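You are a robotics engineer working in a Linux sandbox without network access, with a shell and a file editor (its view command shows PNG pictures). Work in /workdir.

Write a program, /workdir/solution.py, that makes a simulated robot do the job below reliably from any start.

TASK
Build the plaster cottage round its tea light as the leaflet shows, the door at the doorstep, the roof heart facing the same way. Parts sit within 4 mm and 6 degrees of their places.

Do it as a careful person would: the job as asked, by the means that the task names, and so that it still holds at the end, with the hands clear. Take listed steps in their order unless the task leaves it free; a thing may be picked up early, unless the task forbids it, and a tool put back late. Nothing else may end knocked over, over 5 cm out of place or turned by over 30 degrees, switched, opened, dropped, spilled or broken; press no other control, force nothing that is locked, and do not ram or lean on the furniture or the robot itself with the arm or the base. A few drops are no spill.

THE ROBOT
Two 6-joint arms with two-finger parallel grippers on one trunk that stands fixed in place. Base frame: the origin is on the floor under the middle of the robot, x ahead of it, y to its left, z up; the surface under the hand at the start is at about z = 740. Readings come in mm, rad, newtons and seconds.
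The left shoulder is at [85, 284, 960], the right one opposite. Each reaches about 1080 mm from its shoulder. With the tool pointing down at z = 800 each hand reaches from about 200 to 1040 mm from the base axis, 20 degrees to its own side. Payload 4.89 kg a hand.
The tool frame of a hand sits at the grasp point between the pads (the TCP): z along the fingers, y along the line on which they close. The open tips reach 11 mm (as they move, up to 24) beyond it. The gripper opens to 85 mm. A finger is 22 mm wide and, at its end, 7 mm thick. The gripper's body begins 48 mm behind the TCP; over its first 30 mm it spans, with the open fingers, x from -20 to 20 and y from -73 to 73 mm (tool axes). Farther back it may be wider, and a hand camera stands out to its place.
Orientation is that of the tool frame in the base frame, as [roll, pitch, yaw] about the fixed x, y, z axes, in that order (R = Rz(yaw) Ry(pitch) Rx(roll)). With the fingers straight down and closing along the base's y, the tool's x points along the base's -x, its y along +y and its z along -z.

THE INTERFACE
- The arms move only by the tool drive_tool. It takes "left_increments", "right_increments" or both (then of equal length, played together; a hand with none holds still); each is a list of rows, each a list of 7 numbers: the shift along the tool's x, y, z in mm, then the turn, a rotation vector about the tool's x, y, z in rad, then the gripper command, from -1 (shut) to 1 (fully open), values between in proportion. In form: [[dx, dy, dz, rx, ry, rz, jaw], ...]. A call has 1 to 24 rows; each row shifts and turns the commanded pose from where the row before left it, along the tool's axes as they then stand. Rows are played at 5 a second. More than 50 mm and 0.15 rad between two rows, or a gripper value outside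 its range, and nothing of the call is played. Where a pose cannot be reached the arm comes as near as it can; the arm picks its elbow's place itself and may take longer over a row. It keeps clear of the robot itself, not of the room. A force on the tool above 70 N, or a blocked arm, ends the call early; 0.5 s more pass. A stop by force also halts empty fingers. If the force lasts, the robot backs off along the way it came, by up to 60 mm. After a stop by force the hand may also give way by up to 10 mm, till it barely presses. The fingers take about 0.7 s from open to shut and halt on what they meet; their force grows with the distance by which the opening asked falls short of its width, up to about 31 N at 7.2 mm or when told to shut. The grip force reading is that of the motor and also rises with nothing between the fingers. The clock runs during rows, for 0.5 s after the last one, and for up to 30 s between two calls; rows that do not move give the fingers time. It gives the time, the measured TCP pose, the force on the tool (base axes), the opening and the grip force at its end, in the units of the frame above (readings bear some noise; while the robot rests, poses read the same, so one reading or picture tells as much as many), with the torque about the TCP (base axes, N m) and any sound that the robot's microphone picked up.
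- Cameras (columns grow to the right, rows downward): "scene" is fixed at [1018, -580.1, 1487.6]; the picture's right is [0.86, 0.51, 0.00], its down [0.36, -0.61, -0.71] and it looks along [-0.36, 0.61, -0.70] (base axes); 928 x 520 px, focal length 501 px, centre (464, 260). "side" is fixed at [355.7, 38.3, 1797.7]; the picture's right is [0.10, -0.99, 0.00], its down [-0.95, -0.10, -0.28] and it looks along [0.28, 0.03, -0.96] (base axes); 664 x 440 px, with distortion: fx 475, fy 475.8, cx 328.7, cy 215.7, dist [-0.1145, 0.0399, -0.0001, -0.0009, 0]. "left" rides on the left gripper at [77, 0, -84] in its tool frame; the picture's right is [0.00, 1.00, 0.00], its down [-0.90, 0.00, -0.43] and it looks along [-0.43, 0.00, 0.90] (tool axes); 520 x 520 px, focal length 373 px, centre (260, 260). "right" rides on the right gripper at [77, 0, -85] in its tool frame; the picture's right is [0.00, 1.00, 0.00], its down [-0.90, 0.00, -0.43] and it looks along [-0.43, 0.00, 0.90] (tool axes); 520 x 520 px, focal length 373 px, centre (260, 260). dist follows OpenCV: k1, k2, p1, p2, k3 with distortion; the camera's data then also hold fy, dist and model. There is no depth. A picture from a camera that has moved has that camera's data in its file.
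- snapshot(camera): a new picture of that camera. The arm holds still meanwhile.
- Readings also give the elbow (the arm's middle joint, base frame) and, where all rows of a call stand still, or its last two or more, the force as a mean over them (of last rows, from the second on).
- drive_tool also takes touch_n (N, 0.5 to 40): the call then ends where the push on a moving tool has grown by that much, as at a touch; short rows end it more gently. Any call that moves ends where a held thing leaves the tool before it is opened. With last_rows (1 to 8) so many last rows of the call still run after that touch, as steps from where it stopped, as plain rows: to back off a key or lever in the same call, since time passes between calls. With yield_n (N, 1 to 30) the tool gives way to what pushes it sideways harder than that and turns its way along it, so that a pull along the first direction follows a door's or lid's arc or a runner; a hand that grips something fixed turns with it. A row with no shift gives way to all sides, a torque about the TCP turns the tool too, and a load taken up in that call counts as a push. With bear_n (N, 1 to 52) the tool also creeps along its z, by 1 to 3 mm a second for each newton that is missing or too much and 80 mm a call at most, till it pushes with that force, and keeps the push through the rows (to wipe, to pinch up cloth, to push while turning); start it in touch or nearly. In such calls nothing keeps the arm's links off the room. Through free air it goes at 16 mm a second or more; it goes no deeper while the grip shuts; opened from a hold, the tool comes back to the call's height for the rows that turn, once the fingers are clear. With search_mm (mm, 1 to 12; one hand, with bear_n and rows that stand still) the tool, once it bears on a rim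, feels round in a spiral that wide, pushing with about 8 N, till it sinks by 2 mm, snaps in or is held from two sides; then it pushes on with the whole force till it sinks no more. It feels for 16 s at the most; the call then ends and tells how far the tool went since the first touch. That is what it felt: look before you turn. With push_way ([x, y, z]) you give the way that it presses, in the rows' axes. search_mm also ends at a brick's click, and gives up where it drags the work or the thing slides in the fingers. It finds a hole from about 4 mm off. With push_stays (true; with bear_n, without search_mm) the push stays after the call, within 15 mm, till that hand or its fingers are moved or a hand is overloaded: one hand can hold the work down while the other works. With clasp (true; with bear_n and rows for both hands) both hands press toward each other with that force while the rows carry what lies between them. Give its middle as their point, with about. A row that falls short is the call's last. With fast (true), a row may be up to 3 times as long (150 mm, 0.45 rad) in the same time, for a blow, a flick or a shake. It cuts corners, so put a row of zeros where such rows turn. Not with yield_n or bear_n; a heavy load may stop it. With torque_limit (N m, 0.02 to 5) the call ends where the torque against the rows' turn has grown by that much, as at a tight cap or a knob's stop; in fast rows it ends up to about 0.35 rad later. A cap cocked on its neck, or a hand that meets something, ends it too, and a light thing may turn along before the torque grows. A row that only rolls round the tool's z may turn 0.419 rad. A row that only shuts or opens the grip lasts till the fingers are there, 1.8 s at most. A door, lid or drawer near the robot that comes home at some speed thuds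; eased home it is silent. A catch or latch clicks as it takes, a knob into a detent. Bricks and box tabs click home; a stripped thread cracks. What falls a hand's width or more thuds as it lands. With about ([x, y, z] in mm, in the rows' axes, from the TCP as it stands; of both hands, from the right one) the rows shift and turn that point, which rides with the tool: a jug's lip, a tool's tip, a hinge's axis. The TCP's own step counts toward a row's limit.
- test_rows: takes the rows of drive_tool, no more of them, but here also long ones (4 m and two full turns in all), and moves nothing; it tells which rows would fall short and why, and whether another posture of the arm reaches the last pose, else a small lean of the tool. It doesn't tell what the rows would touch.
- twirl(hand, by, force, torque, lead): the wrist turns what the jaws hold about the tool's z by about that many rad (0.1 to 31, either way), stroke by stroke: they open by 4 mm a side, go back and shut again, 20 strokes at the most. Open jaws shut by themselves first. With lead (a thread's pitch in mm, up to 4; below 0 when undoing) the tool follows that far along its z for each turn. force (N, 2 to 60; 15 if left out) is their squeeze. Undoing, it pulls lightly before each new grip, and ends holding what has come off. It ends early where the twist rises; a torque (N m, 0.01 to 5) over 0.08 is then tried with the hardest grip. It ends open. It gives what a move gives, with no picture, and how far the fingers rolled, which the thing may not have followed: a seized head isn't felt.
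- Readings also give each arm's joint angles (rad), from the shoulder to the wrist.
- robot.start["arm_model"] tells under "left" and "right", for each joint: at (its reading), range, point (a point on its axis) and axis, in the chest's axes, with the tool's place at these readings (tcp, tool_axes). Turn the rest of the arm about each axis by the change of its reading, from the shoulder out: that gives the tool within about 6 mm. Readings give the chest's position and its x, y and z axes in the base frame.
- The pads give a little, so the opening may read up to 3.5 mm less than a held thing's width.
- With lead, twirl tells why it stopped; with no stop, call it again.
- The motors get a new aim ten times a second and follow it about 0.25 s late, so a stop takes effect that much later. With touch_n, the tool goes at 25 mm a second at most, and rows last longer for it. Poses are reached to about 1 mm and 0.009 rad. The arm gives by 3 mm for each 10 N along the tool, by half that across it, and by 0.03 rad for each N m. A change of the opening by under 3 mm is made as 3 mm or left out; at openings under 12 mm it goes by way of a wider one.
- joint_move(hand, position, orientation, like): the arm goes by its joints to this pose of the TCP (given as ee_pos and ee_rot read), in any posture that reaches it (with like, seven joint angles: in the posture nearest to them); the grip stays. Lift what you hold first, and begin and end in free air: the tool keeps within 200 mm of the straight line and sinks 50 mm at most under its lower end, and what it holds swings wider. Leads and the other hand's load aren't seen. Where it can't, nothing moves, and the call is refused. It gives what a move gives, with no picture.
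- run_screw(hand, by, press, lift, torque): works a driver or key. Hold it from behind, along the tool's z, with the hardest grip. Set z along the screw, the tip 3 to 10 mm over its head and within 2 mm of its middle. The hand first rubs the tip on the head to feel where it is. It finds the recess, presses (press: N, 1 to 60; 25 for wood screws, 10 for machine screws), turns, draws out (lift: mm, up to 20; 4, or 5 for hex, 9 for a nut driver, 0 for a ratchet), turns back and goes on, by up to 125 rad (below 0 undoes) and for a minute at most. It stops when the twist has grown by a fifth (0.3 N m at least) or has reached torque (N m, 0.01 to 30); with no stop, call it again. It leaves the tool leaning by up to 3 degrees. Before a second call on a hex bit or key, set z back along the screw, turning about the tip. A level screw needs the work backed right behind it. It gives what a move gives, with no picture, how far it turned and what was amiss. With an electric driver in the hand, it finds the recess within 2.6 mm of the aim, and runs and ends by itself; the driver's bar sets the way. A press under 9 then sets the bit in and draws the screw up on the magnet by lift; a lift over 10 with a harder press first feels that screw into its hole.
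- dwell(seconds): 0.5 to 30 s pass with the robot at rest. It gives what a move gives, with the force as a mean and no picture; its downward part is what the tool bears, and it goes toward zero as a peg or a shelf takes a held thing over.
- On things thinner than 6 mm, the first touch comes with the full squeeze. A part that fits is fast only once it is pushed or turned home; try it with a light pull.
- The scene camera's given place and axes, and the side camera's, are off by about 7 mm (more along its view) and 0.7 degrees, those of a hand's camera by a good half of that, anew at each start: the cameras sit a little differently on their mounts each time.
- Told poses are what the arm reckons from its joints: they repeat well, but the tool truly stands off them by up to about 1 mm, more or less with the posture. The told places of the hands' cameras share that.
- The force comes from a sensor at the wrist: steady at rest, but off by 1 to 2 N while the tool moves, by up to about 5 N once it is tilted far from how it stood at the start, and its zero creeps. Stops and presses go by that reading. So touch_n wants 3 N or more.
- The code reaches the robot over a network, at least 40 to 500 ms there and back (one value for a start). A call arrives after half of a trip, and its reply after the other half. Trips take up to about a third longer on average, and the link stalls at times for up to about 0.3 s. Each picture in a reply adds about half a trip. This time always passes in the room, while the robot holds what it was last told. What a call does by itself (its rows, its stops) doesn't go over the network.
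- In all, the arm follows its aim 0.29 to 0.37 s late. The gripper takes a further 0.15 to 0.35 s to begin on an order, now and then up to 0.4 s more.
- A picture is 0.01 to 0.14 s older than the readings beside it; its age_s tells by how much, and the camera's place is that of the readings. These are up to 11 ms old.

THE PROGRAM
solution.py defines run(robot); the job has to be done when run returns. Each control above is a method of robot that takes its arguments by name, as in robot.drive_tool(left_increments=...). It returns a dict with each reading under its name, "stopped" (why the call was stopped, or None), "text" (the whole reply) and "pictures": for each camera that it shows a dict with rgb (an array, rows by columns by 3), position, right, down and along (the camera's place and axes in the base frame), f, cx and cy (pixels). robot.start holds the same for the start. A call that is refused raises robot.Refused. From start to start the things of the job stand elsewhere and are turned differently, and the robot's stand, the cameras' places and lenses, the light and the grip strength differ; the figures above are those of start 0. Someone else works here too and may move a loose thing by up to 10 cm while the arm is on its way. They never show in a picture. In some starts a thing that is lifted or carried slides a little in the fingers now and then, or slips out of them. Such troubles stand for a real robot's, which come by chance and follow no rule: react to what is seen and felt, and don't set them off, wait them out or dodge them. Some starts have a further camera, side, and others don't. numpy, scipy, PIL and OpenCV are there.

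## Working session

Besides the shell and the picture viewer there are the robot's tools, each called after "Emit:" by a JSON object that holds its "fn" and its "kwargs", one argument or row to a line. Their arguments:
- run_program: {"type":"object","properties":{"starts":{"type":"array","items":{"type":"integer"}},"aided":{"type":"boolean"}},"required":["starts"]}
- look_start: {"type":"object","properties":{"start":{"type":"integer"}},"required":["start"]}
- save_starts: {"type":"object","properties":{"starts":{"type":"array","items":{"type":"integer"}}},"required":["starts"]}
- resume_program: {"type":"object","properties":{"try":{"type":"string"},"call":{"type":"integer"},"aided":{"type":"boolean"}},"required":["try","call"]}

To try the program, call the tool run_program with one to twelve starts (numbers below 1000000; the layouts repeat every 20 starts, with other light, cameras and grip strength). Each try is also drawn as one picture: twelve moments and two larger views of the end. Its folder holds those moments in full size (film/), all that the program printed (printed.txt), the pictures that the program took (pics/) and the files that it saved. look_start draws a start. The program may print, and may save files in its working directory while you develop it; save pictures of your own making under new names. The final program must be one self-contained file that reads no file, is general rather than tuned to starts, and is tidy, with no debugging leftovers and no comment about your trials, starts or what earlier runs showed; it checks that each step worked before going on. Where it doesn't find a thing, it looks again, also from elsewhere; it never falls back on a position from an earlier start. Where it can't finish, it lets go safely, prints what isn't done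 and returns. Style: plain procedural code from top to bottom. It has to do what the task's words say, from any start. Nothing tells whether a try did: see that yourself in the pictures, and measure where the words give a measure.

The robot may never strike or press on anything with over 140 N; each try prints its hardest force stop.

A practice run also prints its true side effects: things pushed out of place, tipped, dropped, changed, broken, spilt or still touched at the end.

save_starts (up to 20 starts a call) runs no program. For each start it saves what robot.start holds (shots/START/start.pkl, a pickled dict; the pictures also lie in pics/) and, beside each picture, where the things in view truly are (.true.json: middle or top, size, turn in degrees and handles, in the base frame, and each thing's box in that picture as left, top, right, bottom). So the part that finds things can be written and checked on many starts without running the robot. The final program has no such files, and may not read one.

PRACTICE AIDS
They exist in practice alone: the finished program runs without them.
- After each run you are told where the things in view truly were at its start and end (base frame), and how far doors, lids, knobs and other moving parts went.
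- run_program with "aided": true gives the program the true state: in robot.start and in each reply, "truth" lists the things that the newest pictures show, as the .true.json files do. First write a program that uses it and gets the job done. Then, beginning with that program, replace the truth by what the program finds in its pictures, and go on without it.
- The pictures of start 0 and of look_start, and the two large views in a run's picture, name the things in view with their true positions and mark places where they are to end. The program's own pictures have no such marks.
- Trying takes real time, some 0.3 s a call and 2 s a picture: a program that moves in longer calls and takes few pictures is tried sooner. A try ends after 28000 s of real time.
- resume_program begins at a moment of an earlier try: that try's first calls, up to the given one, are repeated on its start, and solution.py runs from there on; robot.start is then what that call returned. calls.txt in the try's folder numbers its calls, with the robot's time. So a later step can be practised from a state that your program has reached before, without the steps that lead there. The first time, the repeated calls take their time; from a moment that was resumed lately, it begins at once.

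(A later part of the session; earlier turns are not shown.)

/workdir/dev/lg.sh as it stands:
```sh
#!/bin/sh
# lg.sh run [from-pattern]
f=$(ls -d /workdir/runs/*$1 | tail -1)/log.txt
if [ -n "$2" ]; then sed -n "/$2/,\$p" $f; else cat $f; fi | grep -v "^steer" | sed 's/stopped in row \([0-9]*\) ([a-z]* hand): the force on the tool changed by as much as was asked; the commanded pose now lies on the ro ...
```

```bash
cd /workdir; for s in 0 1 2 3 4 5 8 9 10 11 12 13; do echo "## $s"; dev/lg.sh 020_start$s | grep -E "!!|SLID|left the tool|no way|way stopped|missing \[.+\]|^end" | cut -c1-170; done
```

```text
## 0
v0 c7 !! LENS [-0.31 0.42 -0.11 -0. -0.01 -0.01]
v1 c9 !! LENS [-2.05 1.35 -0.34 0.23 -0.01 0.01]
v2 c11 v3 c13 !! LENS [-0.51 -0.41 -0.48 0.01 -0.07 0.04]
v4 c15 !! LENS [-1.96 -0.82 -0.13 0.04 0.16 0.07]
v5 c17 !! LENS [-1.71 -0.58 0.23 0.04 0.07 0.05]
v6 c20 !! LENS [-0.13 0.38 -0.37 -0.01 -0.13 0.06]
v7 c22 !! LENS [-0.43 -0.3 -0.19 -0.08 -0.03 -0.01]
v8 c24 !! LENS [ 0.11 1.02 -0.04 0.11 -0.12 0.04]
v9 c26 !! LENS [-0.11 -0.12 -0.49 -0.06 -0.12 -0.01]
v10 c28 !! LENS [-1.36 0.54 0.3 0.07 0.07 -0.06]
v12 c33 !! LENS [-0.92 0.93 -0.4 0.07 0.05 -0.03]
v13 c35 !! LENS [-1.06 0.2 0.11 -0. 0.11 0.02]
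v14 c37 v15 c39 !! LENS [-0.66 1.28 -0.09 0.12 -0.12 0.1 ]
v16 c45 !! LENS [-2.55 -0.68 -0.26 0.09 0.14 0.02]
v17 c47 !! LENS [-0.78 -0.77 -0.48 0.04 0.07 0.05]
v18 c49 !! LENS [-1.09 1.54 -0.55 0.24 -0.06 0.08]
v19 c51 !! LENS [-2.82 0.63 -0.31 0.18 0.05 0.1 ]
v20 c54 !! LENS [-0.42 0.41 -0.63 0.01 -0.04 0.06]
v21 c58 !! LENS [-0.29 0.42 -0.54 -0.01 -0.03 0.03]
v22 c61 !! LENS [-0.3 1.21 -0.17 0.12 -0.08 -0.01]
v23 c63 !! LENS [-0.57 0.86 -0.6 0.05 -0.05 0.06]
v24 c69 !! LENS [-0.21 0.76 -0.28 0.02 -0.07 0.06]
v25 c75 !! LENS [-1.27 -0.04 0.24 -0.08 0.04 -0.04]
v26 c79 !! LENS [-1.09 -0.04 0.34 -0.03 -0.01 -0.03]
v30 c94 !! LENS [-0.04 1.46 -0.38 0.13 -0.18 0.06]
v31 c98 !! LENS [-0.17 1.21 -0.04 0.04 -0.11 0.06]
v32 c101 !! LENS [-0.31 -0.35 0.02 -0.04 -0.17 -0.04]
v35 c115 !! LENS [ 0.12 1.34 -0. 0.05 -0.15 0.02]
v36 c119 !! LENS [-0.27 1.13 -0.3 0.04 -0.14 -0.02]
v37 c123 !! LENS [-1.55 -0.03 0.01 0. 0.05 -0.08]
v38 c125 !! LENS [-1.31 -0.03 -0.03 -0.02 -0.02 -0.03]
v39 c136 !! LENS [-1.05 -0.13 -0.26 -0.03 0.01 0.04]
v40 c143 !! LENS [-1.08 -0.14 0.2 -0.03 0.04 0.05]
v41 c145 !! LENS [-1.46 0.38 -0.18 0.04 0.05 0.03]
v42 c149 !! LENS [-1.15 -0.22 -0.16 0.05 0.11 0.04]
held 0.86 0.99 SLID [ 1.07 0.63 -0.41 0.02 0.12 0.33] 10.0
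v43 c152 !! LENS [-0.86 -0.05 0.15 0.01 -0. -0.02]
held 0.86 0.86 SLID [ 1.33 0.64 -0.21 0. 0.07 0.22] 10.0
v44 c154 !! LENS [-1.37 0.01 -0.15 0.03 -0. -0.02]
held 0.87 0.87 SLID [ 1.38 0.64 -0.14 -0.02 0.1 0.12] 10.0
v45 c162 !! LENS [-1.12 0.26 -0. -0.04 0.03 -0.03]
v46 c170 !! LENS [-1.22 -0.06 -0.24 -0.05 0.01 -0.02]
v47 c175 !! LENS [-1.43 1.73 -0.62 0.12 -0.09 -0.05]
v48 c179 !! LENS [-1.43 1.99 -0.2 0.16 -0.09 -0.02]
held 0.67 0.8 SLID [ 1.03 -0.13 -1.18 0.02 1.65 -0.11] 22.0
v49 c182 !! LENS [-0.26 0.15 -0.46 0. 0.01 0.01]
held 0.56 0.67 SLID [-0.02 -0.38 -1.83 0.06 -0.71 -0.19] 22.0
v50 c184 !! LENS [-0.63 0.32 -0.58 0.06 -0.09 0.04]
held 0.7 0.71 SLID [-0.21 -0.39 -1.74 0.06 -0.64 -0.22] 22.0
v51 c191 !! LENS [-0.35 0.24 -0.28 0.02 -0.04 -0.01]
v54 c203 !! LENS [-0.17 0.07 -0.6 -0.07 -0.07 0.05]
held 0.82 0.88 SLID [-0.62 0.58 -0.7 0.08 1.42 0.06] 22.0
v55 c205 !! LENS [-0.16 0.03 -0.4 -0.02 -0.02 -0.01]
held 0.93 0.93 SLID [-0.58 0.6 -0.73 0.1 1.24 0.05] 22.0
v56 c215 !! LENS [-0.16 -0.07 -0.67 -0. -0.08 -0.01]
v57 c217 !! LENS [-0.11 -0.41 0.04 0.02 -0.05 0.04]
v59 c224 !! LENS [-1.34 -0.42 0.21 -0.03 0. -0.01]
v60 c226 !! LENS [-1.35 -0.27 0.15 -0.01 0.03 0.01]
v61 c232 !! LENS [-1.27 -0.29 0.32 0.03 0.08 0.03]
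v62 c237 !! LENS [-0.57 -0.3 -0.78 0.01 0.01 0.07]
v63 c241 !! LENS [-0.33 -0.04 -0.62 0.05 -0.05 0.04]
held 0.75 0.88 SLID [-0.68 0.49 -0.85 0.04 4.66 0.08] 12.0
v64 c244 !! LENS [-0.42 0.24 -0.64 0.08 0.04 0.08]
held 0.93 0.94 SLID [-0.32 0.47 -0.53 0.01 4.88 0.12] 12.0
v65 c246 !! LENS [-0.32 0.25 -0.67 0.09 0.04 0.06]
held 0.94 0.94 SLID [-0.19 0.45 -0.44 -0.02 4.9 0.16] 12.0
v66 c252 !! LENS [-0.37 0.26 -1.02 0.09 0.02 0.06]
v67 c254 !! LENS [-0.32 -0.25 -0.86 0.11 -0.04 0.05]
v68 c262 !! LENS [-0.41 0.31 -0.21 -0.03 -0. 0.04]
v69 c264 !! LENS [-1.68 1.61 -0.28 0.17 -0.01 0. ]
v70 c266 !! LENS [-0.5 0.2 -0.6 -0. -0.07 0.02]
v71 c268 !! LENS [-0.39 0.08 -0.5 -0.04 0.02 0.04]
v72 c270 !! LENS [-1.41 -1. 0.04 0.04 0.04 -0.03]
v73 c272 !! LENS [-0.98 -0.34 -0.13 -0.01 0.06 0.06]
v74 c275 !! LENS [ 0.09 0.39 -0.23 -0.05 -0.11 -0.02]
v75 c277 !! LENS [-0.1 -0.49 -0.02 -0.04 -0.01 0. ]
v76 c279 !! LENS [ 0.12 1.05 -0.2 0.01 -0.16 0.04]
v77 c281 v78 c283 !! LENS [-1.06 0.37 -0.09 -0.06 0.04 -0.03]
v80 c289 !! LENS [-0.41 -0.17 -0.94 -0.01 0.01 0.02]
v81 c293 !! LENS [-0.35 -0.03 -0.65 0.06 0.01 0.12]
v82 c296 !! LENS [-0.05 0.68 -0.72 0.12 -0.09 0.03]
v83 c298 !! LENS [-0.07 0.92 -0.6 0.09 -0.03 0.04]
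v84 c305 !! LENS [-0.62 0.54 -0.71 0.09 -0.08 0.08]
end 823.4
## 1
v0 c7 v1 c9 !! LENS [ 2.08 1.55 0.09 -0.02 0.1 0.02]
v2 c11 v3 c13 v4 c15 !! LENS [-0.01 1.96 -0.01 -0.11 -0.01 -0.05]
v5 c17 !! LENS [-0.48 1.35 0.15 -0.08 0. -0. ]
v6 c20 v7 c22 !! LENS [-0.1 0.57 0. -0.07 0.01 -0.01]
v8 c24 !! LENS [ 1.3 -0.47 0.2 -0.08 0.11 0.09]
v9 c26 v10 c28 !! LENS [ 1.43 1.5 0.04 -0.16 0.11 -0.01]
v12 c33 !! LENS [ 1.82 0.96 0.16 -0.11 0.07 0.11]
v13 c35 !! LENS [ 0.55 1.43 -0.1 -0.11 -0.02 0.08]
v14 c37 !! LENS [ 0.59 -0.48 -0.09 0.04 0.05 -0.01]
v15 c39 !! LENS [1.74 0.02 0.09 0. 0.11 0.04]
v16 c44 !! LENS [ 0.05 2.16 0.13 -0.03 0.06 -0.1 ]
v17 c46 !! LENS [-0.63 0.77 0.04 0.01 -0.01 0.01]
v18 c48 !! LENS [ 1.87 0.05 0.07 0.07 0.08 -0.05]
v19 c50 !! LENS [ 1.77 2.15 0.25 -0.01 0.07 0.01]
v20 c53 !! LENS [ 0.62 -0.14 0.1 0.02 0.02 -0.08]
v21 c57 !! LENS [ 0.58 -0.09 0.18 0.02 0.02 -0.08]
v22 c60 !! LENS [ 0.58 -0.16 -0.01 0.08 0.03 -0.02]
v23 c62 !! LENS [ 0.66 -0.35 0.18 0.08 0.08 -0.02]
v24 c67 !! LENS [ 0.58 -0.19 0.1 0.08 0.03 0. ]
v25 c77 !! LENS [ 0.89 -0.44 -0.03 0.09 0.04 -0.02]
v26 c81 !! LENS [ 1.03 -0.44 -0.1 -0.03 0.03 0.09]
v27 c85 !! LENS [ 1.07 -0.41 -0. 0.06 0.09 0.03]
v28 c88 !! LENS [ 0.32 1.49 -0.12 -0.18 -0.04 0.05]
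v29 c90 !! LENS [ 0.15 1.2 0.09 -0.06 -0.06 0.02]
v30 c99 !! LENS [ 0.26 1.33 -0.06 -0.11 -0.01 0.07]
v31 c101 !! LENS [ 1.34 -0.37 -0.01 -0.06 0.07 0.09]
v32 c105 !! LENS [ 1.07 -0.56 0.03 -0.01 0.06 0.03]
v33 c108 !! LENS [ 0.25 1.39 0.01 -0.15 0.04 0.09]
v34 c110 !! LENS [ 0.44 1.31 -0.12 -0.15 0.04 0.1 ]
v35 c122 !! LENS [ 0.66 1.38 0.02 -0.13 -0.05 0.02]
v36 c127 !! LENS [ 0.11 1.53 -0.1 -0.15 -0.05 0.01]
v37 c134 !! LENS [ 0.22 1.2 0.2 -0.14 -0.04 0.03]
v38 c143 !! LENS [ 0.07 1.5 0.06 -0.12 0.04 0.02]
v39 c148 !! LENS [ 0. 1.14 0.05 -0.1 0.03 0.03]
v40 c154 !! LENS [ 0.33 1.48 0.14 -0.17 -0.06 0.04]
held 0.89 0.95 SLID [-0.16 0.74 0.41 0.31 -0.85 0.4 ] 9.9
v41 c161 !! LENS [ 0.45 1.29 -0.17 -0.14 0.01 0.01]
held 0.93 0.94 SLID [ 1.93 0.85 0.55 0.37 -2.12 0.39] 9.9
v42 c168 !! LENS [ 0.47 1.42 -0.15 -0.15 0.04 0.04]
v43 c170 !! LENS [ 0.95 -0.38 -0.08 -0.04 0.1 0.04]
v44 c176 !! LENS [ 1.03 -0.52 -0. -0.03 0.15 0.05]
held 0.89 0.96 SLID [ 2.33 -0.43 -0.5 0.1 -0.98 0.02] 9.9
v45 c180 held 0.76 0.86 SLID [ 1.05 -0.37 0.23 0.17 0.3 -0. ] 9.9
v46 c182 held 0.87 0.88 SLID [ 1.01 -0.34 0.29 0.21 0.27 0.01] 9.9
v47 c187 !! LENS [ 0.38 -0.17 -0.05 0.01 -0.02 0.07]
v48 c195 !! LENS [-0.12 -0.37 -0.18 -0.04 0.03 0.06]
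v49 c197 !! LENS [ 0.91 -0.35 0.38 -0.03 0.12 0.02]
v50 c201 !! LENS [ 0.7 -0.67 -0.06 -0. 0.11 0.09]
v51 c204 held 0.81 0.88 SLID [ 0.58 -0.5 0.49 0.09 0.39 -0.05] 9.9
v52 c206 held 0.88 0.88 SLID [ 0.52 -0.5 0.61 0.11 0.39 -0.04] 9.9
v55 c224 !! LENS [ 2.05 0.41 0.31 0.05 0.07 -0.01]
v56 c228 !! LENS [ 1.99 0.26 0.49 -0.04 0.15 0. ]
held 0.6 0.96 SLID [-2.5 1. -0.17 0.17 0.88 -0.14] 22.1
v57 c231 !! LENS [ 1.89 0.54 -0.59 -0.01 0.13 -0.04]
held 0.91 0.93 SLID [-2.51 1.03 -0.14 0.13 0.97 -0.15] 22.1
v58 c233 !! LENS [ 1.98 0.54 -0.14 0.09 0.15 -0.08]
held 0.94 0.94 SLID [-2.51 1.05 -0.14 0.07 1.01 -0.15] 22.1
v59 c240 !! LENS [ 2.26 0.54 -0.42 0.02 0.12 -0.08]
v60 c245 !! LENS [-0.18 1.01 0.01 -0.13 -0.04 0.05]
v61 c249 !! LENS [ 0.28 1.48 -0.07 -0.16 0.04 0.04]
v62 c252 !! LENS [-0.07 1.14 0.41 -0.03 0.01 0.12]
v63 c254 !! LENS [ 0.18 1.29 0.14 -0.09 -0.01 0.09]
v64 c265 !! LENS [ 0.17 1.48 0.4 -0.06 0.02 0.09]
v67 c277 !! LENS [ 0.32 -0.6 0.03 0.05 -0.02 0. ]
v70 c288 !! LENS [2.05 0.28 0.27 0.05 0.08 0.01]
v71 c292 !! LENS [ 2.14 0.23 0.06 0.09 0.07 -0.03]
held 0.34 0.93 SLID [ 2.04 -1. 0.72 -0.01 -0.46 0.06] 11.9
v72 c295 !! LENS [ 2.19 0.32 0.32 0.04 0.08 -0.05]
held 0.94 0.94 SLID [ 1.98 -1.07 0.87 0.01 -0.58 -0.04] 11.9
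v73 c297 !! LENS [ 2.15 0.49 0.03 0.07 0.03 -0.06]
held 0.95 0.95 SLID [ 1.94 -1.08 0.97 0.03 -0.63 -0.17] 11.9
v74 c303 !! LENS [ 1.96 0.49 0.13 0.07 0.03 -0.03]
held 0.95 0.95 SLID [ 1.89 -1.09 1.12 0.05 -0.74 -0.3 ] 11.9
v75 c309 !! LENS [ 1.97 0.7 0.1 -0.05 0.04 -0.04]
held 0.95 0.95 SLID [ 1.88 -1.09 1.15 0.08 -0.75 -0.4 ] 11.9
v76 c313 !! LENS [ 1.77 0.59 0.15 0.05 0.04 -0.03]
held 0.95 0.95 SLID [ 1.91 -1.1 1.12 0.1 -0.77 -0.51] 11.9
v77 c317 !! LENS [ 2.08 0.52 0.15 0.07 0.04 -0.04]
held 0.95 0.95 SLID [ 1.9 -1.1 1.14 0.13 -0.78 -0.61] 11.9
v78 c322 !! LENS [ 2.15 0.97 0.31 -0.03 0.05 -0.01]
held 0.93 0.93 SLID [ 1.89 -1.1 1.17 0.15 -0.8 -0.69] 11.9
v79 c328 !! LENS [ 1.94 0.45 0.41 0.07 0.04 -0.03]
v80 c333 !! LENS [-0.08 0.5 -0.16 -0.02 -0.01 0.01]
v81 c337 !! LENS [-0.12 0.45 -0.22 -0. 0.02 0.04]
v82 c341 !! LENS [-0.03 0.41 -0.01 -0.07 -0.02 0.04]
v84 c350 !! LENS [-0.18 0.43 0.03 -0.05 0.06 0.11]
end 776.8
## 2
v0 c7 v1 c9 !! LENS [ 2.35 -1.48 -0.44 -0. 0.04 0. ]
v2 c11 v3 c13 !! LENS [ 0.23 -0.48 0.11 -0.01 -0.03 -0.06]
v4 c15 !! LENS [ 1.93 0.86 -0.1 0.04 -0.01 -0.09]
v5 c17 !! LENS [ 0.88 1.01 -0.27 0.1 -0.03 -0.08]
v6 c20 !! LENS [-0.36 -0.42 0.13 -0.01 -0.01 0.02]
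v7 c22 !! LENS [ 0.42 0.18 0.03 -0.06 -0.08 -0.02]
v8 c24 !! LENS [ 0.69 -1.4 0.13 -0. -0.1 0.11]
v9 c26 !! LENS [ 0.43 0.09 0.03 -0.01 -0.02 0.03]
v10 c28 !! LENS [ 1.8 -0.93 -0.19 0.02 -0.1 -0.02]
v12 c33 !! LENS [ 1.35 -1.21 -0.03 -0.08 -0.05 0.02]
v13 c35 !! LENS [ 1.64 -0.09 -0.15 -0.03 0.01 0.11]
v14 c37 v15 c39 !! LENS [ 0.55 -1.38 0.01 -0.07 -0.06 -0.02]
v16 c44 !! LENS [ 2.2 0.46 -0.26 -0. -0.09 0.22]
v17 c46 !! LENS [ 0.21 0.63 -0.23 0.04 -0.1 -0.01]
v18 c48 !! LENS [ 0.97 -1.62 0.03 -0.01 0.03 -0.07]
v19 c50 !! LENS [ 2.39 -0.53 -0.3 -0.04 0.04 -0.04]
v20 c55 !! LENS [ 0.48 0.34 0.05 -0.04 -0.08 -0.04]
v21 c59 !! LENS [ 0.34 0.44 0.25 -0.04 -0.09 -0.01]
v23 c64 !! LENS [ 0.55 0.28 -0.18 -0.02 -0.03 0.03]
v25 c78 !! LENS [ 1.24 0. -0.08 -0.01 -0.06 0.03]
v26 c82 !! LENS [ 1.47 0.1 -0.04 -0.07 -0.08 -0.04]
held 0.85 0.97 SLID [-1.02 -0.43 0.51 -0.07 -0.23 -0. ] 10.1
v27 c85 !! LENS [ 1.27 -0.02 -0.08 -0.01 -0.08 -0.03]
held 0.98 0.97 SLID [-1.01 -0.53 0.46 -0.13 -0.29 0.06] 10.1
v28 c87 !! LENS [ 1.38 0.21 -0.19 0.05 -0.07 0.03]
held 0.97 0.96 SLID [-1.01 -0.63 0.45 -0.19 -0.3 0.11] 10.1
v29 c101 !! LENS [ 1.52 -0.02 -0.33 -0.05 -0.07 0.07]
v30 c103 !! LENS [ 1.2 0.39 -0.37 -0.01 0.01 -0.04]
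v31 c107 !! LENS [ 1.1 0.34 -0.16 -0.05 0. 0.02]
held 0.87 0.96 SLID [ 1.8 -0.33 0.31 0.26 -1.79 0.38] 10.1
v32 c110 !! LENS [ 1.34 0.12 -0.18 -0. -0.13 0.04]
held 0.84 0.89 SLID [ 1.91 -0.26 0.37 0.34 -1.89 0.47] 10.1
v33 c112 !! LENS [ 1.25 0.37 0.06 -0.01 -0.07 0.07]
held 0.92 0.95 SLID [-0.8 -0.24 0.46 0.36 -0.23 0.37] 10.1
v34 c124 !! LENS [ 1.35 -0.08 0.18 0. -0.08 -0. ]
held 0.99 0.99 SLID [-0.74 -0.13 0.51 0.4 -0.28 0.25] 10.1
v35 c136 !! LENS [ 1.35 -0.01 -0.21 -0.01 -0.08 0.05]
held 0.97 0.98 SLID [-0.67 -0.1 0.53 0.41 -0.31 0.18] 10.1
v36 c143 !! LENS [ 1.65 -0.27 -0.06 0.05 -0.11 0.01]
held 0.99 0.99 SLID [ 0.34 -0.05 0.51 0.43 -0.93 0.17] 10.1
v37 c148 !! LENS [ 1.06 0.23 0.03 -0. -0.07 -0.02]
held 0.91 0.93 SLID [-0.11 -0.05 0.5 0.38 -0.67 0.12] 10.1
v38 c158 !! LENS [ 1.51 -0.16 -0.4 -0.02 -0.03 -0.02]
v39 c160 !! LENS [ 1.38 0.16 0.04 0.01 -0.05 0.08]
v40 c164 !! LENS [ 1.15 0.49 -0.21 -0.01 -0.01 -0.04]
v45 c191 !! LENS [ 1.17 0.29 -0.34 -0.04 -0.03 -0.06]
v46 c195 !! LENS [ 1.35 0.09 0.13 0.04 -0.05 0.09]
v52 c234 !! LENS [ 0.69 -1.47 -0.43 0. -0.02 -0.09]
v53 c238 !! LENS [ 0.44 -1.48 -0.23 -0.04 -0.02 -0.05]
v54 c242 !! LENS [ 1.02 -1.41 -0.2 0.01 0.02 -0.02]
v55 c244 !! LENS [ 1.26 -1.48 -0.12 -0.03 -0.07 -0.04]
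v56 c252 !! LENS [ 1.15 -1.3 0.08 0.08 -0.04 -0.01]
v57 c254 !! LENS [ 1.06 -1.38 -0.01 0.01 -0.02 -0.1 ]
v58 c258 !! LENS [ 0.93 -1.48 -0.16 -0.01 -0.02 -0.09]
v59 c261 !! LENS [ 1. -1.7 0.06 -0.01 -0.06 -0.13]
v60 c263 !! LENS [ 0.67 -1.7 -0.3 0.04 -0.03 -0.07]
v61 c271 !! LENS [ 1.05 -1.25 -0.2 -0.04 0. -0.07]
v62 c273 !! LENS [ 0.56 0.37 -0.24 0.01 0.01 -0.02]
v63 c277 !! LENS [ 0.66 0.42 0.12 0.04 -0.02 -0.04]
v68 c299 !! LENS [-0.1 -0.83 0.02 0.01 0.05 -0.1 ]
v69 c303 !! LENS [ 0.17 -0.71 -0.28 -0.01 0.01 -0.05]
v70 c306 !! LENS [ 0.76 -1.35 0.04 0.05 -0.06 -0.03]
v71 c308 !! LENS [ 0.77 -1.77 -0.24 -0. 0.01 -0.03]
v72 c314 !! LENS [ 0.92 -1.57 0.01 -0.01 -0.02 -0.02]
v73 c319 !! LENS [ 1.05 -1.67 0.15 -0.01 0. -0.03]
v74 c327 !! LENS [ 0.9 -1.26 -0.22 -0.03 0.03 -0.01]
v75 c333 !! LENS [ 0.88 -1.56 -0.13 -0.03 0.02 -0.02]
v79 c344 !! LENS [ 0.3 -0.44 0.12 0.07 0.01 -0.1 ]
v80 c353 !! LENS [-0.03 -1.05 -0.29 -0.03 0. -0.1 ]
end 692.1
## 3
v0 c7 v1 c9 !! LENS [ 0.72 -2.27 0.33 -0.05 0.07 0.07]
v2 c11 v3 c13 !! LENS [ 0.37 -0.18 0.28 0.01 -0.04 0.03]
v4 c15 !! LENS [ 1.97 -0.59 0.2 -0.11 -0.08 0.06]
v5 c17 !! LENS [ 1.5 -0.15 0.12 -0.02 -0.06 0.05]
v6 c20 !! LENS [-0.54 -0.3 -0.1 0.05 -0.08 0.01]
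v7 c22 !! LENS [ 0.57 -0.18 0.35 -0.03 -0.15 -0.06]
v8 c24 !! LENS [-0.43 -1.13 -0.15 -0.04 0.02 -0.02]
v9 c26 v10 c28 !! LENS [ 0.57 -1.21 0.02 -0.09 -0.06 -0.09]
v12 c33 !! LENS [-0.06 -1.64 0.02 -0.12 -0.01 -0.08]
v13 c35 !! LENS [ 1.05 -0.89 -0.26 -0.06 -0.08 0.04]
v14 c37 !! LENS [-0.39 0.05 -0.08 0.06 -0.03 0.01]
v15 c39 !! LENS [-0.5 -1.14 0.08 -0.07 -0.02 0.01]
v16 c44 !! LENS [ 1.67 -1. 0.1 -0.09 -0.05 0.02]
v17 c46 !! LENS [ 0.71 -0.07 -0.04 -0.02 -0.04 0.03]
v18 c48 !! LENS [-0.21 -1.73 0.08 -0. -0.01 0.02]
v19 c50 !! LENS [ 1.6 -1.78 0.11 -0.15 0.05 0.07]
v22 c63 !! LENS [ 0.43 -0.02 0.22 0.05 -0.15 0.06]
v23 c65 !! LENS [ 0.35 0.24 0.03 0.06 -0.14 0.05]
v24 c78 !! LENS [ 0.55 0.02 0.14 0.04 -0.17 -0.02]
v25 c80 !! LENS [-0.7 -0.7 0.08 0.02 -0.04 -0.03]
v26 c84 !! LENS [-0.64 -0.55 -0.01 -0.01 -0.04 -0.08]
v27 c88 !! LENS [ 0.53 -0.9 0.11 -0.12 -0.16 -0.01]
v28 c90 !! LENS [ 0.7 -0.93 -0.21 -0.1 -0.15 -0.01]
v29 c97 !! LENS [ 0.81 -0.63 0.17 -0.09 -0.09 -0.01]
held 0.88 0.94 SLID [-2.78 1.07 0.01 0.33 1.78 -0.13] 10.1
v30 c107 !! LENS [ 0.46 -0.61 0.02 -0.03 -0.07 -0.04]
v31 c110 !! LENS [-0.58 -0.57 0.39 0.03 -0.01 -0.01]
v32 c116 !! LENS [-0.51 -0.8 -0.01 -0.01 -0.07 -0.01]
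v33 c120 !! LENS [ 0.73 -0.54 -0.03 -0.01 -0.11 -0. ]
v34 c122 !! LENS [ 0.95 -0.68 -0.5 -0.06 -0.15 -0.06]
v35 c128 !! LENS [ 0.71 -0.8 -0.16 -0.07 -0.15 -0.03]
v36 c135 !! LENS [ 0.84 -1.01 -0.24 -0.06 -0.12 -0.04]
v37 c147 !! LENS [ 0.9 -0.77 -0.02 -0.07 -0.14 -0.06]
held 0.86 0.93 SLID [-2.47 0.83 -0.05 0.02 1.72 0.11] 10.1
v38 c156 !! LENS [ 0.45 -0.63 -0.26 -0.01 -0.06 0. ]
v39 c159 !! LENS [-0.63 -0.72 0.35 0.04 -0. 0. ]
v40 c163 !! LENS [-0.84 -0.48 -0. -0.04 -0.08 -0.07]
held 0.92 0.98 SLID [ 0.09 -0.61 -0.65 0.14 0.38 0.03] 10.1
v41 c167 held 0.96 0.93 SLID [ 0.67 -0.58 -0.24 0.18 0.11 0.05] 10.1
v42 c169 held 0.94 0.94 SLID [ 0.75 -0.51 -0.14 0.22 0.1 0.06] 10.1
v45 c186 !! LENS [-0.63 -0.61 -0.04 -0.03 -0.03 -0.08]
v46 c193 !! LENS [-0.8 -0.67 0.2 0.03 -0.01 -0.02]
v51 c222 !! LENS [-0.19 -1.75 0.08 -0.07 0.08 0.03]
v52 c226 !! LENS [-0.22 -1.53 0.24 -0.07 0.02 0.01]
< truncated lines 290-634 >
...!! LENS [-0.22 0.07 -0.4 0.07 -0.01 -0.06]
v87 c299 !! LENS [ 0.68 0.3 -0.36 0.04 0.01 0.08]
v88 c301 !! LENS [-0.73 -1.13 -0.01 0.02 0.05 0.02]
v89 c303 !! LENS [ 0.12 0.37 -0.12 -0.01 -0.02 0.05]
v90 c305 !! LENS [ 1.23 -1.45 0.12 0.14 0.08 0.04]
end 677.6
## 10
v0 c7 v1 c9 !! LENS [ 2.23 0.88 -0.25 0.27 -0.12 0.05]
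v2 c11 v3 c13 v4 c15 !! LENS [-0.01 1.78 0.2 0.11 0.13 0.05]
v5 c17 !! LENS [-0.32 1.37 -0.01 0.12 0.2 0.04]
v6 c20 v7 c22 !! LENS [ 0.08 0.9 0.12 0.02 -0.04 -0.04]
v8 c24 !! LENS [ 1.54 -0.22 -0.53 0.1 -0.22 -0.06]
v9 c26 v10 c28 !! LENS [ 1.49 1.29 -0.23 0.25 0.01 0.03]
v12 c33 !! LENS [ 1.81 0.82 -0.17 0.21 -0.07 -0. ]
v13 c35 !! LENS [ 0.6 1.4 0.28 0.09 0.06 -0.04]
v14 c37 !! LENS [ 0.3 -0.29 -0.08 -0.02 -0.19 0.06]
v15 c39 !! LENS [ 1.58 0.17 -0.07 0.14 -0.13 -0.06]
v16 c43 !! LENS [ 0.34 1.94 -0.16 0.19 0.18 0.09]
v17 c45 v18 c47 !! LENS [ 1.89 -0.09 -0.48 0.14 -0.09 0.09]
v19 c49 !! LENS [0.68 1.81 0.29 0.33 0.13 0.11]
v22 c60 !! LENS [ 0.8 -0.47 -0.09 -0. -0.03 -0. ]
v23 c62 !! LENS [ 0.65 -0.18 0.09 -0.04 -0.08 -0.01]
v24 c70 !! LENS [ 0.73 -0.58 -0.14 0.05 0.01 0.03]
v25 c74 !! LENS [ 0.52 1.38 -0.04 0.08 0.04 0.01]
v26 c79 !! LENS [ 0.27 1.14 0.17 0.03 0.1 -0.06]
v28 c84 !! LENS [ 0.54 -0.18 -0.65 -0.02 -0.15 0.02]
v29 c90 !! LENS [ 0.41 -0.37 -0.36 -0.02 -0.11 0.02]
v30 c95 !! LENS [ 0.11 -0.59 0.19 -0.06 -0.11 0.03]
v31 c102 !! LENS [ 0.5 -0.14 -0.14 -0.06 -0.14 -0.01]
held 0.91 0.98 SLID [ 0.66 0.52 0.7 0.02 -0.62 -0.15] 10.1
v32 c109 !! LENS [ 0.39 -0.14 -0.36 0.02 -0.16 0.03]
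v33 c111 !! LENS [ 1.47 0.02 -0.3 0.09 -0.19 0.04]
v34 c115 !! LENS [ 1.07 -0.23 -0.49 0.17 -0.22 0.02]
held 0.85 0.96 SLID [ 0.53 -0.18 0.81 0.3 0.14 -0.26] 10.1
v35 c118 !! LENS [ 0.33 -0.32 0.21 -0.12 -0.18 -0.03]
held 0.98 0.98 SLID [ 0.51 -0.12 0.74 0.36 0.18 -0.21] 10.1
v36 c120 !! LENS [ 0.37 -0.05 -0.44 -0.12 -0.2 -0.03]
held 0.99 0.99 SLID [ 0.49 -0.04 0.73 0.41 0.19 -0.14] 10.1
v37 c126 !! LENS [ 0.39 -0.24 0.18 -0.12 -0.19 -0.04]
v38 c128 !! LENS [0.37 1.35 0.14 0.06 0.04 0.01]
v39 c132 !! LENS [ 0.55 1.39 0.26 0.06 0.12 -0.06]
held 0.86 0.95 SLID [-0.55 0.35 0.85 0.07 0.11 0.21] 10.1
v40 c135 !! LENS [0.23 1.06 0.36 0.06 0.06 0. ]
held 0.95 0.95 SLID [-0.68 0.41 0.79 0.13 0.23 0.22] 10.1
v41 c137 !! LENS [ 0.15 1.12 0.04 -0. 0.08 -0.01]
held 0.95 0.95 SLID [-0.62 0.49 0.85 0.18 0.24 0.18] 10.1
v42 c144 !! LENS [ 0.4 1.15 0.22 0. 0.09 -0.04]
v43 c153 !! LENS [ 0.07 0.87 -0.02 0.06 0.08 -0.06]
v44 c156 !! LENS [ 1.42 -0.09 -0.02 0.09 -0.17 -0.04]
v45 c160 !! LENS [ 1.42 -0.12 -0.54 0.05 -0.22 -0.04]
held 0.87 0.96 SLID [-0.92 0.25 0.49 -0.1 0.15 0.05] 10.1
v46 c164 !! LENS [ 0.15 1.13 0.08 0.01 -0.01 0.06]
held 0.91 0.91 SLID [-0.93 0.25 0.48 -0.18 0.15 0.01] 10.1
v47 c166 !! LENS [ 0.19 1.11 -0.18 0.03 0.07 -0.06]
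held 0.9 0.9 SLID [-0.9 0.17 0.54 -0.32 0.17 -0.08] 10.1
v48 c175 !! LENS [ 0.25 0.88 -0.07 0.02 0.08 0.07]
v49 c184 !! LENS [ 0.38 1.2 -0.14 0.01 0.07 0.06]
v51 c192 !! LENS [ 0.14 -0.25 -0.52 0.01 0.04 0.02]
held 0.85 0.96 SLID [-0.78 0.69 -1.02 0.13 1.04 0.14] 22.1
v52 c195 !! LENS [ 0.82 -0.47 -0.32 0.08 -0.06 0.17]
held 0.93 0.93 SLID [-0.83 0.68 -1.08 0.13 1.08 0.13] 22.1
v53 c197 !! LENS [ 0.93 -0.29 -0.31 0.02 -0.06 0.07]
held 0.96 0.96 SLID [-0.86 0.68 -1.12 0.12 1.09 0.12] 22.1
v54 c205 !! LENS [ 1.05 -0.28 -0.3 -0. -0.08 0.09]
v55 c207 !! LENS [ 1.74 -0.16 -0.23 0.09 -0.06 0.03]
v56 c211 !! LENS [ 1.95 0.21 -0.57 0.07 -0.16 0.03]
v57 c214 !! LENS [ 0.65 -0.46 -0.23 0.08 -0.07 -0. ]
v58 c216 !! LENS [ 0.72 -0.36 -0.42 0.13 0.01 -0.08]
v59 c226 !! LENS [ 0.6 -0.58 -0.12 0.1 -0.07 0. ]
v60 c228 !! LENS [-0.43 -0.06 0.07 0.04 0.08 0.02]
v62 c236 !! LENS [-0.59 0.8 0.05 0.05 0.11 0.07]
v63 c238 !! LENS [-0.42 0.83 -0.36 0.1 0.15 0.04]
v64 c244 !! LENS [-0.47 0.84 0.03 0.1 0.1 0.05]
v65 c246 !! LENS [ 1.37 -0.03 -0.52 0.15 -0.09 -0.01]
v66 c250 !! LENS [ 1.46 0.04 0.01 0.05 -0.12 0.04]
v67 c253 !! LENS [ 1.06 -0.34 -0.2 -0.03 -0.04 0.06]
v68 c255 !! LENS [ 0.62 -0.59 -0.51 0. -0.04 0.04]
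v69 c261 !! LENS [ 0.67 -0.36 -0.05 -0.01 -0.07 0.04]
v70 c266 !! LENS [-0.17 0.58 0.02 -0.04 -0.06 0.01]
v71 c270 !! LENS [0.08 0.55 0.17 0.01 0.01 0.02]
v72 c273 !! LENS [ 0.26 0.42 0.04 0.02 -0.01 0.01]
v73 c275 !! LENS [ 0.01 0.85 -0.18 0.01 0.09 -0.01]
v74 c282 !! LENS [ 0.04 0.62 0.19 -0. 0.07 -0. ]
end 582.8
## 11
v0 c7 !! LENS [ 0.03 0.51 -0.07 -0.01 0.02 -0. ]
v1 c9 !! LENS [-0.58 -2.35 -0.22 0.07 -0. 0.09]
v2 c11 !! LENS [ 0.03 0.6 -0.07 0.01 0.03 -0.01]
v3 c13 v4 c15 !! LENS [ 1.53 -1.59 -0.28 0.01 0.01 0.05]
v5 c17 !! LENS [ 1.42 -0.49 -0.24 0.08 0.05 -0.01]
v6 c20 !! LENS [-0.44 0.37 0.21 -0.06 -0.04 0. ]
v7 c22 !! LENS [ 0.33 -0.42 -0.28 -0.03 0.04 0.06]
v8 c24 !! LENS [-1.41 -0.4 -0.29 0.05 -0.03 0.01]
v9 c26 v10 c28 !! LENS [ 0.04 -1.96 -0.52 -0.02 0.03 -0.03]
v12 c32 !! LENS [-0.33 -1.87 0.16 0.04 -0.03 0.06]
v13 c34 !! LENS [ 0.7 -0.78 -0.11 0.01 0.01 -0.02]
v14 c36 !! LENS [-1.08 0. -0.1 -0.03 0.07 0.07]
v15 c38 !! LENS [-1.09 -1.4 -0.13 0.01 0.01 0.03]
v16 c43 !! LENS [ 1.26 -1.68 0.09 -0. 0.06 -0.02]
v17 c45 !! LENS [ 0.67 -0.06 0.01 0.01 0.01 0.08]
v18 c47 !! LENS [-1.11 -1.26 0.04 0.04 0.06 -0.02]
v19 c49 !! LENS [ 0.57 -2.61 -0.18 0.04 0.04 0.01]
v20 c54 !! LENS [ 0.7 -0.35 0.1 0.04 -0.01 0.01]
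v21 c60 !! LENS [ 0.37 -0.67 -0.18 -0.02 0. 0.01]
v22 c63 held 0.49 0.81 SLID [-0.59 -0.86 -2.6 0.01 -0.02 0. ] 37.1
v23 c65 held 0.91 0.91 SLID [-0.59 -0.86 -2.49 0.02 0.16 0. ] 37.1
v24 c73 !! LENS [0.5 0.06 0.22 0.04 0.1 0.02]
v25 c75 !! LENS [-0.92 -0.05 -0.07 0. 0.01 0.05]
v26 c80 !! LENS [-1.02 -0.56 0.07 -0.02 0.04 0.06]
v30 c93 !! LENS [-1.09 0.01 0.17 -0.07 0.06 0.06]
v31 c97 !! LENS [-1.12 -0.37 0.1 -0.02 -0.04 0.04]
held 0.88 0.96 SLID [-1.53 0.72 0.47 -0.21 0.12 0.06] 10.1
v32 c101 held 0.89 0.9 SLID [-1.39 0.6 0.01 -0.31 0.18 0.11] 10.1
v33 c103 held 0.94 0.94 SLID [-1.36 0.48 -0.11 -0.39 0.2 0.08] 10.1
v35 c112 !! LENS [-1. -0.14 -0.06 0.04 0.03 0.04]
v36 c116 !! LENS [-1.29 -0.04 -0.13 -0.03 0.05 0.05]
v37 c120 !! LENS [ 0.64 -1.66 -0.01 -0.01 -0.05 0.06]
v38 c122 !! LENS [ 0.22 -1.65 -0.22 -0.02 -0.06 0.03]
v39 c127 !! LENS [ 0.37 -1.46 -0.16 -0. -0.08 0.04]
v40 c135 !! LENS [ 0.57 -1.22 0.26 -0.02 0.04 0.05]
v41 c144 !! LENS [ 0.73 -1.23 -0.16 -0.01 0.08 0.02]
v42 c154 !! LENS [ 0.64 -1.23 -0.02 0.06 -0.03 0.05]
v43 c157 !! LENS [-0.97 -0.17 -0.15 -0.03 0.02 0.08]
v44 c161 !! LENS [-1.17 -0.16 -0.03 -0.03 0.01 0.04]
v45 c165 !! LENS [ 0.51 -1.51 -0.19 0.01 0.05 0.06]
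v46 c167 !! LENS [ 0.64 -1.44 0.36 0.01 0.04 0.05]
v47 c174 !! LENS [ 0.3 -1.25 -0.03 0.04 -0.02 0.05]
v48 c181 !! LENS [ 0.5 -1.09 0.08 0.07 -0.03 -0.03]
v49 c184 !! LENS [-1.12 -0.33 -0.44 0.06 0.01 0.03]
v50 c191 !! LENS [-1.54 -0.59 -0.43 -0.03 0.03 0.03]
held 0.54 0.96 SLID [ 1.43 -1.25 -0.4 -0.2 0.53 -0.02] 22.0
v51 c194 !! LENS [-0.05 0.08 -0.38 -0.03 0.03 -0.01]
held 0.84 0.85 SLID [ 1.39 -1.24 -0.54 -0.2 0.39 -0.01] 22.0
v52 c196 held 0.9 0.9 SLID [ 1.36 -1.21 -0.65 -0.2 0.32 -0. ] 22.0
v54 c206 !! LENS [-1.41 -0.42 0.44 0.04 0.1 0.09]
v55 c210 !! LENS [-1.3 -0.61 0.25 -0.06 -0.04 0. ]
v61 c235 !! LENS [ 0.62 -1.24 -0.06 -0.02 -0.04 0.02]
v62 c237 !! LENS [ 0.64 -1.46 -0.1 -0.03 -0.04 0.01]
v63 c245 !! LENS [ 0.48 -1.42 -0.21 -0.01 0.07 0.01]
v64 c250 !! LENS [ 0.07 0.35 -0.27 0. 0.02 0.02]
v66 c257 !! LENS [ 0.43 -0.01 -0.31 -0.02 0.01 0.07]
v69 c270 !! LENS [ 0.51 -0.31 -0.04 0.05 0.05 0.06]
v70 c274 !! LENS [ 0.25 -0.49 -0.27 0.03 0.01 0.06]
held 0.74 0.84 SLID [-1.3 -0.79 0.28 -0.01 -0. 0.01] 21.2
v71 c277 held 0.88 0.88 SLID [-1.29 -0.85 0.25 0.01 -0.04 0.02] 21.2
v72 c279 held 0.88 0.88 SLID [-1.34 -0.86 0.17 0.03 -0.07 0.02] 21.2
end 568.8
## 12
v0 c7 !! LENS [-0.19 0.45 -0.09 -0.03 -0.11 -0.01]
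v1 c9 !! LENS [ 2.05 0.62 0.5 -0.15 0.15 0.01]
v2 c11 v3 c13 v4 c15 !! LENS [ 0.47 1.73 0.18 -0.13 -0. -0.03]
v5 c17 !! LENS [-0.07 1.69 -0.06 -0.13 -0.1 -0.01]
v6 c20 !! LENS [ 0.24 -0.13 -0.58 0.02 0.05 -0.04]
v7 c22 !! LENS [ 0.05 0.71 -0.28 -0.04 -0.08 0.04]
v8 c24 !! LENS [ 1.53 -0.38 0.34 -0.05 0.06 -0.01]
v9 c26 v10 c28 !! LENS [ 1.78 0.96 -0.15 -0.14 0.04 -0.06]
v11 c30 !! LENS [ 0.31 0.64 -0.02 0.02 -0.13 0.04]
v12 c33 !! LENS [ 1.9 0.17 -0.16 -0.19 0.11 0.01]
v13 c35 !! LENS [ 1. 1.48 -0.3 -0.13 -0.13 0.01]
v14 c37 v15 c39 !! LENS [ 1.36 -0.64 0.09 -0.02 0.14 0. ]
v16 c44 !! LENS [ 1.05 2.12 0.03 -0.16 -0.07 -0.04]
v17 c46 !! LENS [-0.26 0.91 0.05 -0.08 -0.11 -0.02]
v18 c48 !! LENS [ 1.46 -0.38 0.24 0.03 0.11 0.01]
v19 c50 !! LENS [ 1.96 1.23 0.15 -0.22 0.11 0.09]
v20 c56 !! LENS [ 0.03 0.77 -0.18 -0.05 -0.08 -0.05]
v21 c61 !! LENS [ 0.07 0.55 -0.1 -0.04 -0.09 0. ]
v22 c64 !! LENS [ 0.18 0.53 -0.29 0.02 -0.12 0.04]
v23 c66 !! LENS [-0.04 0.55 0.08 -0.07 -0.1 -0.07]
v24 c75 !! LENS [ 0.12 0.89 -0.16 0.06 -0.09 -0.02]
v25 c77 !! LENS [ 0.59 0.85 -0.22 -0.06 -0.03 -0.01]
v26 c83 !! LENS [ 0.7 0.88 -0.34 -0.13 -0.07 -0.03]
v27 c86 !! LENS [ 0.89 1.06 -0.4 -0.08 -0.05 0.06]
v28 c88 !! LENS [ 0.96 1.39 -0.32 -0.08 -0.12 -0.02]
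v29 c95 !! LENS [ 1.05 1.56 -0.32 -0.1 -0.12 -0.02]
v30 c102 !! LENS [ 0.99 1.2 -0.41 -0.16 -0.02 -0.02]
v31 c106 !! LENS [ 0.81 0.99 -0.41 -0.12 -0.1 0.03]
v32 c114 !! LENS [ 0.97 1.2 -0.45 -0.06 -0.05 0.01]
v33 c118 !! LENS [ 1. 1.11 -0.26 -0.12 -0.05 0.01]
v34 c126 !! LENS [ 0.7 1.48 -0.29 -0.12 -0.1 0.03]
held 0.92 0.99 SLID [-1.7 -0.91 -0.04 -0.48 1.84 -0.12] 10.0
v35 c134 !! LENS [ 0.94 1.41 -0.58 -0.1 -0.01 -0.05]
held 1.0 0.99 SLID [-1.31 -0.92 -0.08 -0.49 1.65 -0.13] 10.0
v36 c142 !! LENS [ 1.01 1.5 -0.51 -0.09 -0.07 -0.01]
held 0.99 0.99 SLID [-1.33 -0.92 -0.11 -0.48 1.72 -0.15] 10.0
v37 c155 !! LENS [ 0.85 1.01 -0.19 -0.13 -0.1 0.01]
v38 c158 !! LENS [ 1. -0.52 -0.06 -0.04 0.1 0.04]
v39 c162 !! LENS [ 1.29 -0.8 -0.09 -0.06 0.12 -0.01]
v40 c166 !! LENS [ 1.16 1.07 -0.6 -0.09 -0.02 -0.01]
v41 c168 !! LENS [ 0.99 1.08 -0.29 -0.09 -0.03 -0.02]
v42 c174 !! LENS [ 0.77 1.19 -0.28 -0.09 -0.05 -0.04]
v43 c188 !! LENS [ 0.92 1.21 -0.35 -0.1 -0.08 0.03]
v44 c190 !! LENS [ 0.93 0.96 0.01 -0.1 -0.07 0. ]
v45 c194 !! LENS [ 0.54 1.34 -0.28 -0.18 -0.11 -0.02]
v46 c197 !! LENS [ 0.12 0.4 -0.53 0.03 -0.04 -0.03]
v48 c208 !! LENS [ 0.24 0.41 0.17 0.04 -0.02 0.02]
v49 c217 !! LENS [ 0.11 0.58 -0.24 0.03 0. 0.02]
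v50 c219 !! LENS [ 0.67 1.64 -0.44 -0.12 -0.06 0.01]
v51 c224 !! LENS [ 0.58 1.08 -0.22 -0.1 -0.02 -0.02]
v52 c227 !! LENS [ 0.21 0.36 -0.01 0.01 -0.09 0.06]
v53 c229 !! LENS [-0.19 0.65 -0.21 0.01 -0.09 0.06]
v55 c241 !! LENS [ 0.13 0.39 -0.08 0. -0.03 0.05]
v56 c246 !! LENS [ 1.1 -0.47 0.31 0.04 0.05 0.04]
v57 c250 !! LENS [ 1.36 -0.49 0.57 0.01 0.13 -0.03]
held 0.54 0.97 SLID [-1.71 0.71 0.28 0.14 1.12 -0.11] 21.8
v58 c253 !! LENS [ 1.69 -0.69 -0.15 0.1 0.07 0.02]
held 0.95 0.95 SLID [-1.76 0.7 0.08 0.13 0.62 -0.13] 21.8
v59 c255 !! LENS [ 1.61 -0.86 0.07 0.07 0.11 0.03]
held 0.95 0.95 SLID [-1.8 0.7 -0.03 0.12 0.45 -0.13] 21.8
v60 c263 !! LENS [ 1.51 -0.17 0. -0.06 0.15 -0.07]
v61 c265 !! LENS [ 1.09 -0.41 0.28 -0. 0.03 0.04]
v62 c269 !! LENS [ 1.18 -0.33 0.05 0.07 0.01 0.02]
v63 c273 !! LENS [ 0.55 1.77 0.24 -0.14 -0.11 0. ]
v64 c275 !! LENS [ 0.27 1.79 -0.15 -0.14 -0.01 -0. ]
v65 c285 !! LENS [ 0.51 1.97 -0.09 -0.09 -0.09 0.05]
v66 c288 !! LENS [ 0.97 -0.45 0.19 0.08 0.03 0.05]
v67 c292 !! LENS [ 0.98 -0.44 0. -0.05 0.05 0.06]
v68 c295 !! LENS [-0.51 0.22 0.08 -0.07 -0.01 -0.01]
v69 c297 !! LENS [-0.36 0.24 -0.14 0.01 -0.09 0.06]
v71 c307 !! LENS [ 0.19 1.63 -0. -0.12 -0.1 -0.03]
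v72 c311 !! LENS [-0.09 1.4 0.03 -0.14 -0.07 0. ]
v73 c315 !! LENS [ 1.63 -0.26 -0.2 0.01 0.11 0.03]
v74 c317 !! LENS [ 1.74 -0.25 0.12 -0.04 0.08 0. ]
v75 c322 !! LENS [ 1.49 -0.54 -0.2 -0.13 0.08 -0.07]
v76 c331 !! LENS [ 1.4 -0.22 -0.21 -0.05 0.06 0.03]
v77 c335 !! LENS [ 1.5 -0.41 -0.24 -0.06 0.07 0.03]
v78 c339 !! LENS [ 1.49 -0.53 0.07 -0.05 0.06 0.03]
v79 c343 !! LENS [ 1.37 -0.33 0.01 -0.04 0.07 0.03]
v80 c348 !! LENS [ 1.67 -0.5 0.02 -0.07 0.06 -0.03]
v81 c352 !! LENS [ 1.28 -0.44 0.05 -0.04 0.13 0.04]
v82 c359 !! LENS [ 1.65 -0.28 0.12 0.06 0.11 -0. ]
v83 c365 !! LENS [ 1.64 -0.36 -0.25 -0.01 0.14 0.01]
v84 c372 !! LENS [ 1.82 -0.55 -0.07 -0.01 0.1 0.02]
v85 c376 !! LENS [ 1.57 -0.24 0.03 -0.07 0.05 -0.07]
v86 c380 !! LENS [ 1.58 -0.54 0.1 -0.07 0.1 -0.08]
v87 c384 !! LENS [ 1.42 -0.55 -0.31 -0.06 0.01 -0.08]
v88 c391 !! LENS [ 1.62 -0.2 -0.04 -0.01 0.14 -0.02]
v89 c393 !! LENS [-0.18 0.43 0.03 0.01 -0.04 0.01]
end 731.7
## 13
v0 c7 v1 c9 !! LENS [ 0.52 1.54 0.39 0.03 -0.13 0.1 ]
v2 c11 v3 c13 v4 c15 !! LENS [-0.86 1.35 0.31 -0.01 0.01 0.03]
v5 c17 !! LENS [-1.01 0.92 0.19 0.04 0.03 -0.01]
v6 c20 !! LENS [ 0.37 -0.16 -0.1 -0.06 -0.06 -0.01]
v7 c22 v8 c24 !! LENS [ 1. 0.06 -0.12 0.01 -0.05 0. ]
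v9 c26 v10 c28 !! LENS [ 0.44 1.05 -0.11 0.07 -0. -0.1 ]
v12 c33 !! LENS [ 0.95 0.62 0.25 -0.02 -0.03 0. ]
v13 c35 !! LENS [ 0.36 0.82 0.16 0.04 -0.03 -0.05]
v14 c37 !! LENS [ 0.36 -0.12 0.06 0. -0.03 -0.08]
v15 c39 !! LENS [ 1.27 0.25 0.04 -0. -0.08 -0.02]
v16 c44 !! LENS [-0.76 1.58 0.3 0.08 0.08 0.09]
v17 c46 !! LENS [-0.44 0.34 0.27 0.01 -0.03 0.03]
v18 c48 !! LENS [ 0.8 0.63 0.08 -0.04 -0.09 0.08]
v19 c50 !! LENS [ 0. 1.56 0.09 0.09 -0. 0.08]
v20 c53 !! LENS [ 0.85 -0.01 0.05 -0.05 0.04 0.01]
v21 c57 !! LENS [ 0.63 -0.03 0.18 -0.07 0.02 0.04]
v24 c68 !! LENS [ 0.39 0.24 0.46 -0.02 0.01 0.08]
v25 c73 !! LENS [-0.01 0.71 0.11 0.05 -0.06 -0.07]
v26 c77 !! LENS [ 0.31 0.67 0.25 0.03 0. -0.07]
v27 c80 !! LENS [-0.07 0.66 -0.18 0.01 -0.1 -0.05]
v28 c82 !! LENS [-0.02 0.89 -0.19 0.01 -0.1 -0.08]
v29 c90 !! LENS [ 0.14 0.86 0.1 0.01 -0.1 -0.03]
v30 c93 !! LENS [ 0.76 -0.2 -0.18 0.02 -0.06 0.02]
v31 c97 !! LENS [ 0.88 0.04 -0.29 -0.01 -0.06 0.03]
v32 c101 !! LENS [ 0.04 0.83 0.23 0.01 -0.07 -0.1 ]
v33 c103 !! LENS [ 0.18 0.81 -0.21 0.13 -0.02 -0.09]
v34 c109 !! LENS [-0.02 0.72 0.38 0.03 -0.04 -0.01]
v35 c112 !! LENS [ 1.37 -0.05 -0.14 0.06 -0.11 0.02]
v36 c116 !! LENS [ 0.89 -0.21 -0.07 -0.05 -0.06 -0.07]
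v37 c119 held 0.56 0.88 SLID [-0.91 0.37 -4.93 -0.07 0.32 0.01] 9.9
v38 c121 held 0.84 0.84 SLID [-0.8 0.4 -4.74 -0.05 0.3 0.02] 9.9
v41 c146 !! LENS [-0.02 0.72 -0.07 0.05 0.04 -0.02]
v42 c151 !! LENS [ 0.33 0.96 0.03 0.05 -0.03 -0.1 ]
v47 c174 !! LENS [-0.53 0.41 0.27 -0.06 0.06 -0.05]
v48 c178 !! LENS [-0.46 0.06 0.01 -0.04 0.02 0.01]
v49 c181 !! LENS [-0.77 1.44 -0.14 0.01 0.03 0.08]
v50 c183 !! LENS [-0.71 1.11 -0.56 0.03 -0.03 0.05]
v51 c189 !! LENS [-0.63 1.37 -0.14 0.06 -0.02 -0.03]
v53 c200 !! LENS [ 0.3 -0.44 -0.18 -0.01 -0.02 0. ]
v54 c203 !! LENS [ 0.35 0.86 0.51 -0.01 0.01 -0.05]
v55 c205 !! LENS [ 0.43 1. 0.35 0.02 -0.09 -0.05]
v56 c211 !! LENS [ 0.14 0.58 0.36 0.09 -0.06 -0.06]
v57 c216 !! LENS [ 0.96 0.39 0.05 -0.08 0. 0.08]
v58 c220 !! LENS [ 0.87 0.53 0.31 -0.03 -0.07 -0. ]
v59 c223 !! LENS [-0.5 0.2 0.3 -0.02 -0.04 0.07]
v60 c225 !! LENS [-0.52 -0.38 0.17 -0. -0.06 0.04]
v64 c246 !! LENS [ 1.14 0.77 0.14 -0.01 -0. -0.01]
v65 c248 !! LENS [ 0.88 0.6 0.33 -0.05 -0.06 0. ]
v66 c255 !! LENS [ 0.59 0.55 0.07 -0.1 -0.03 -0.03]
v69 c264 !! LENS [ 0.49 -0.28 0.28 -0.01 0.02 0.07]
v70 c266 !! LENS [ 0.16 0.2 0.47 -0. 0.01 0.08]
end 638.8
```

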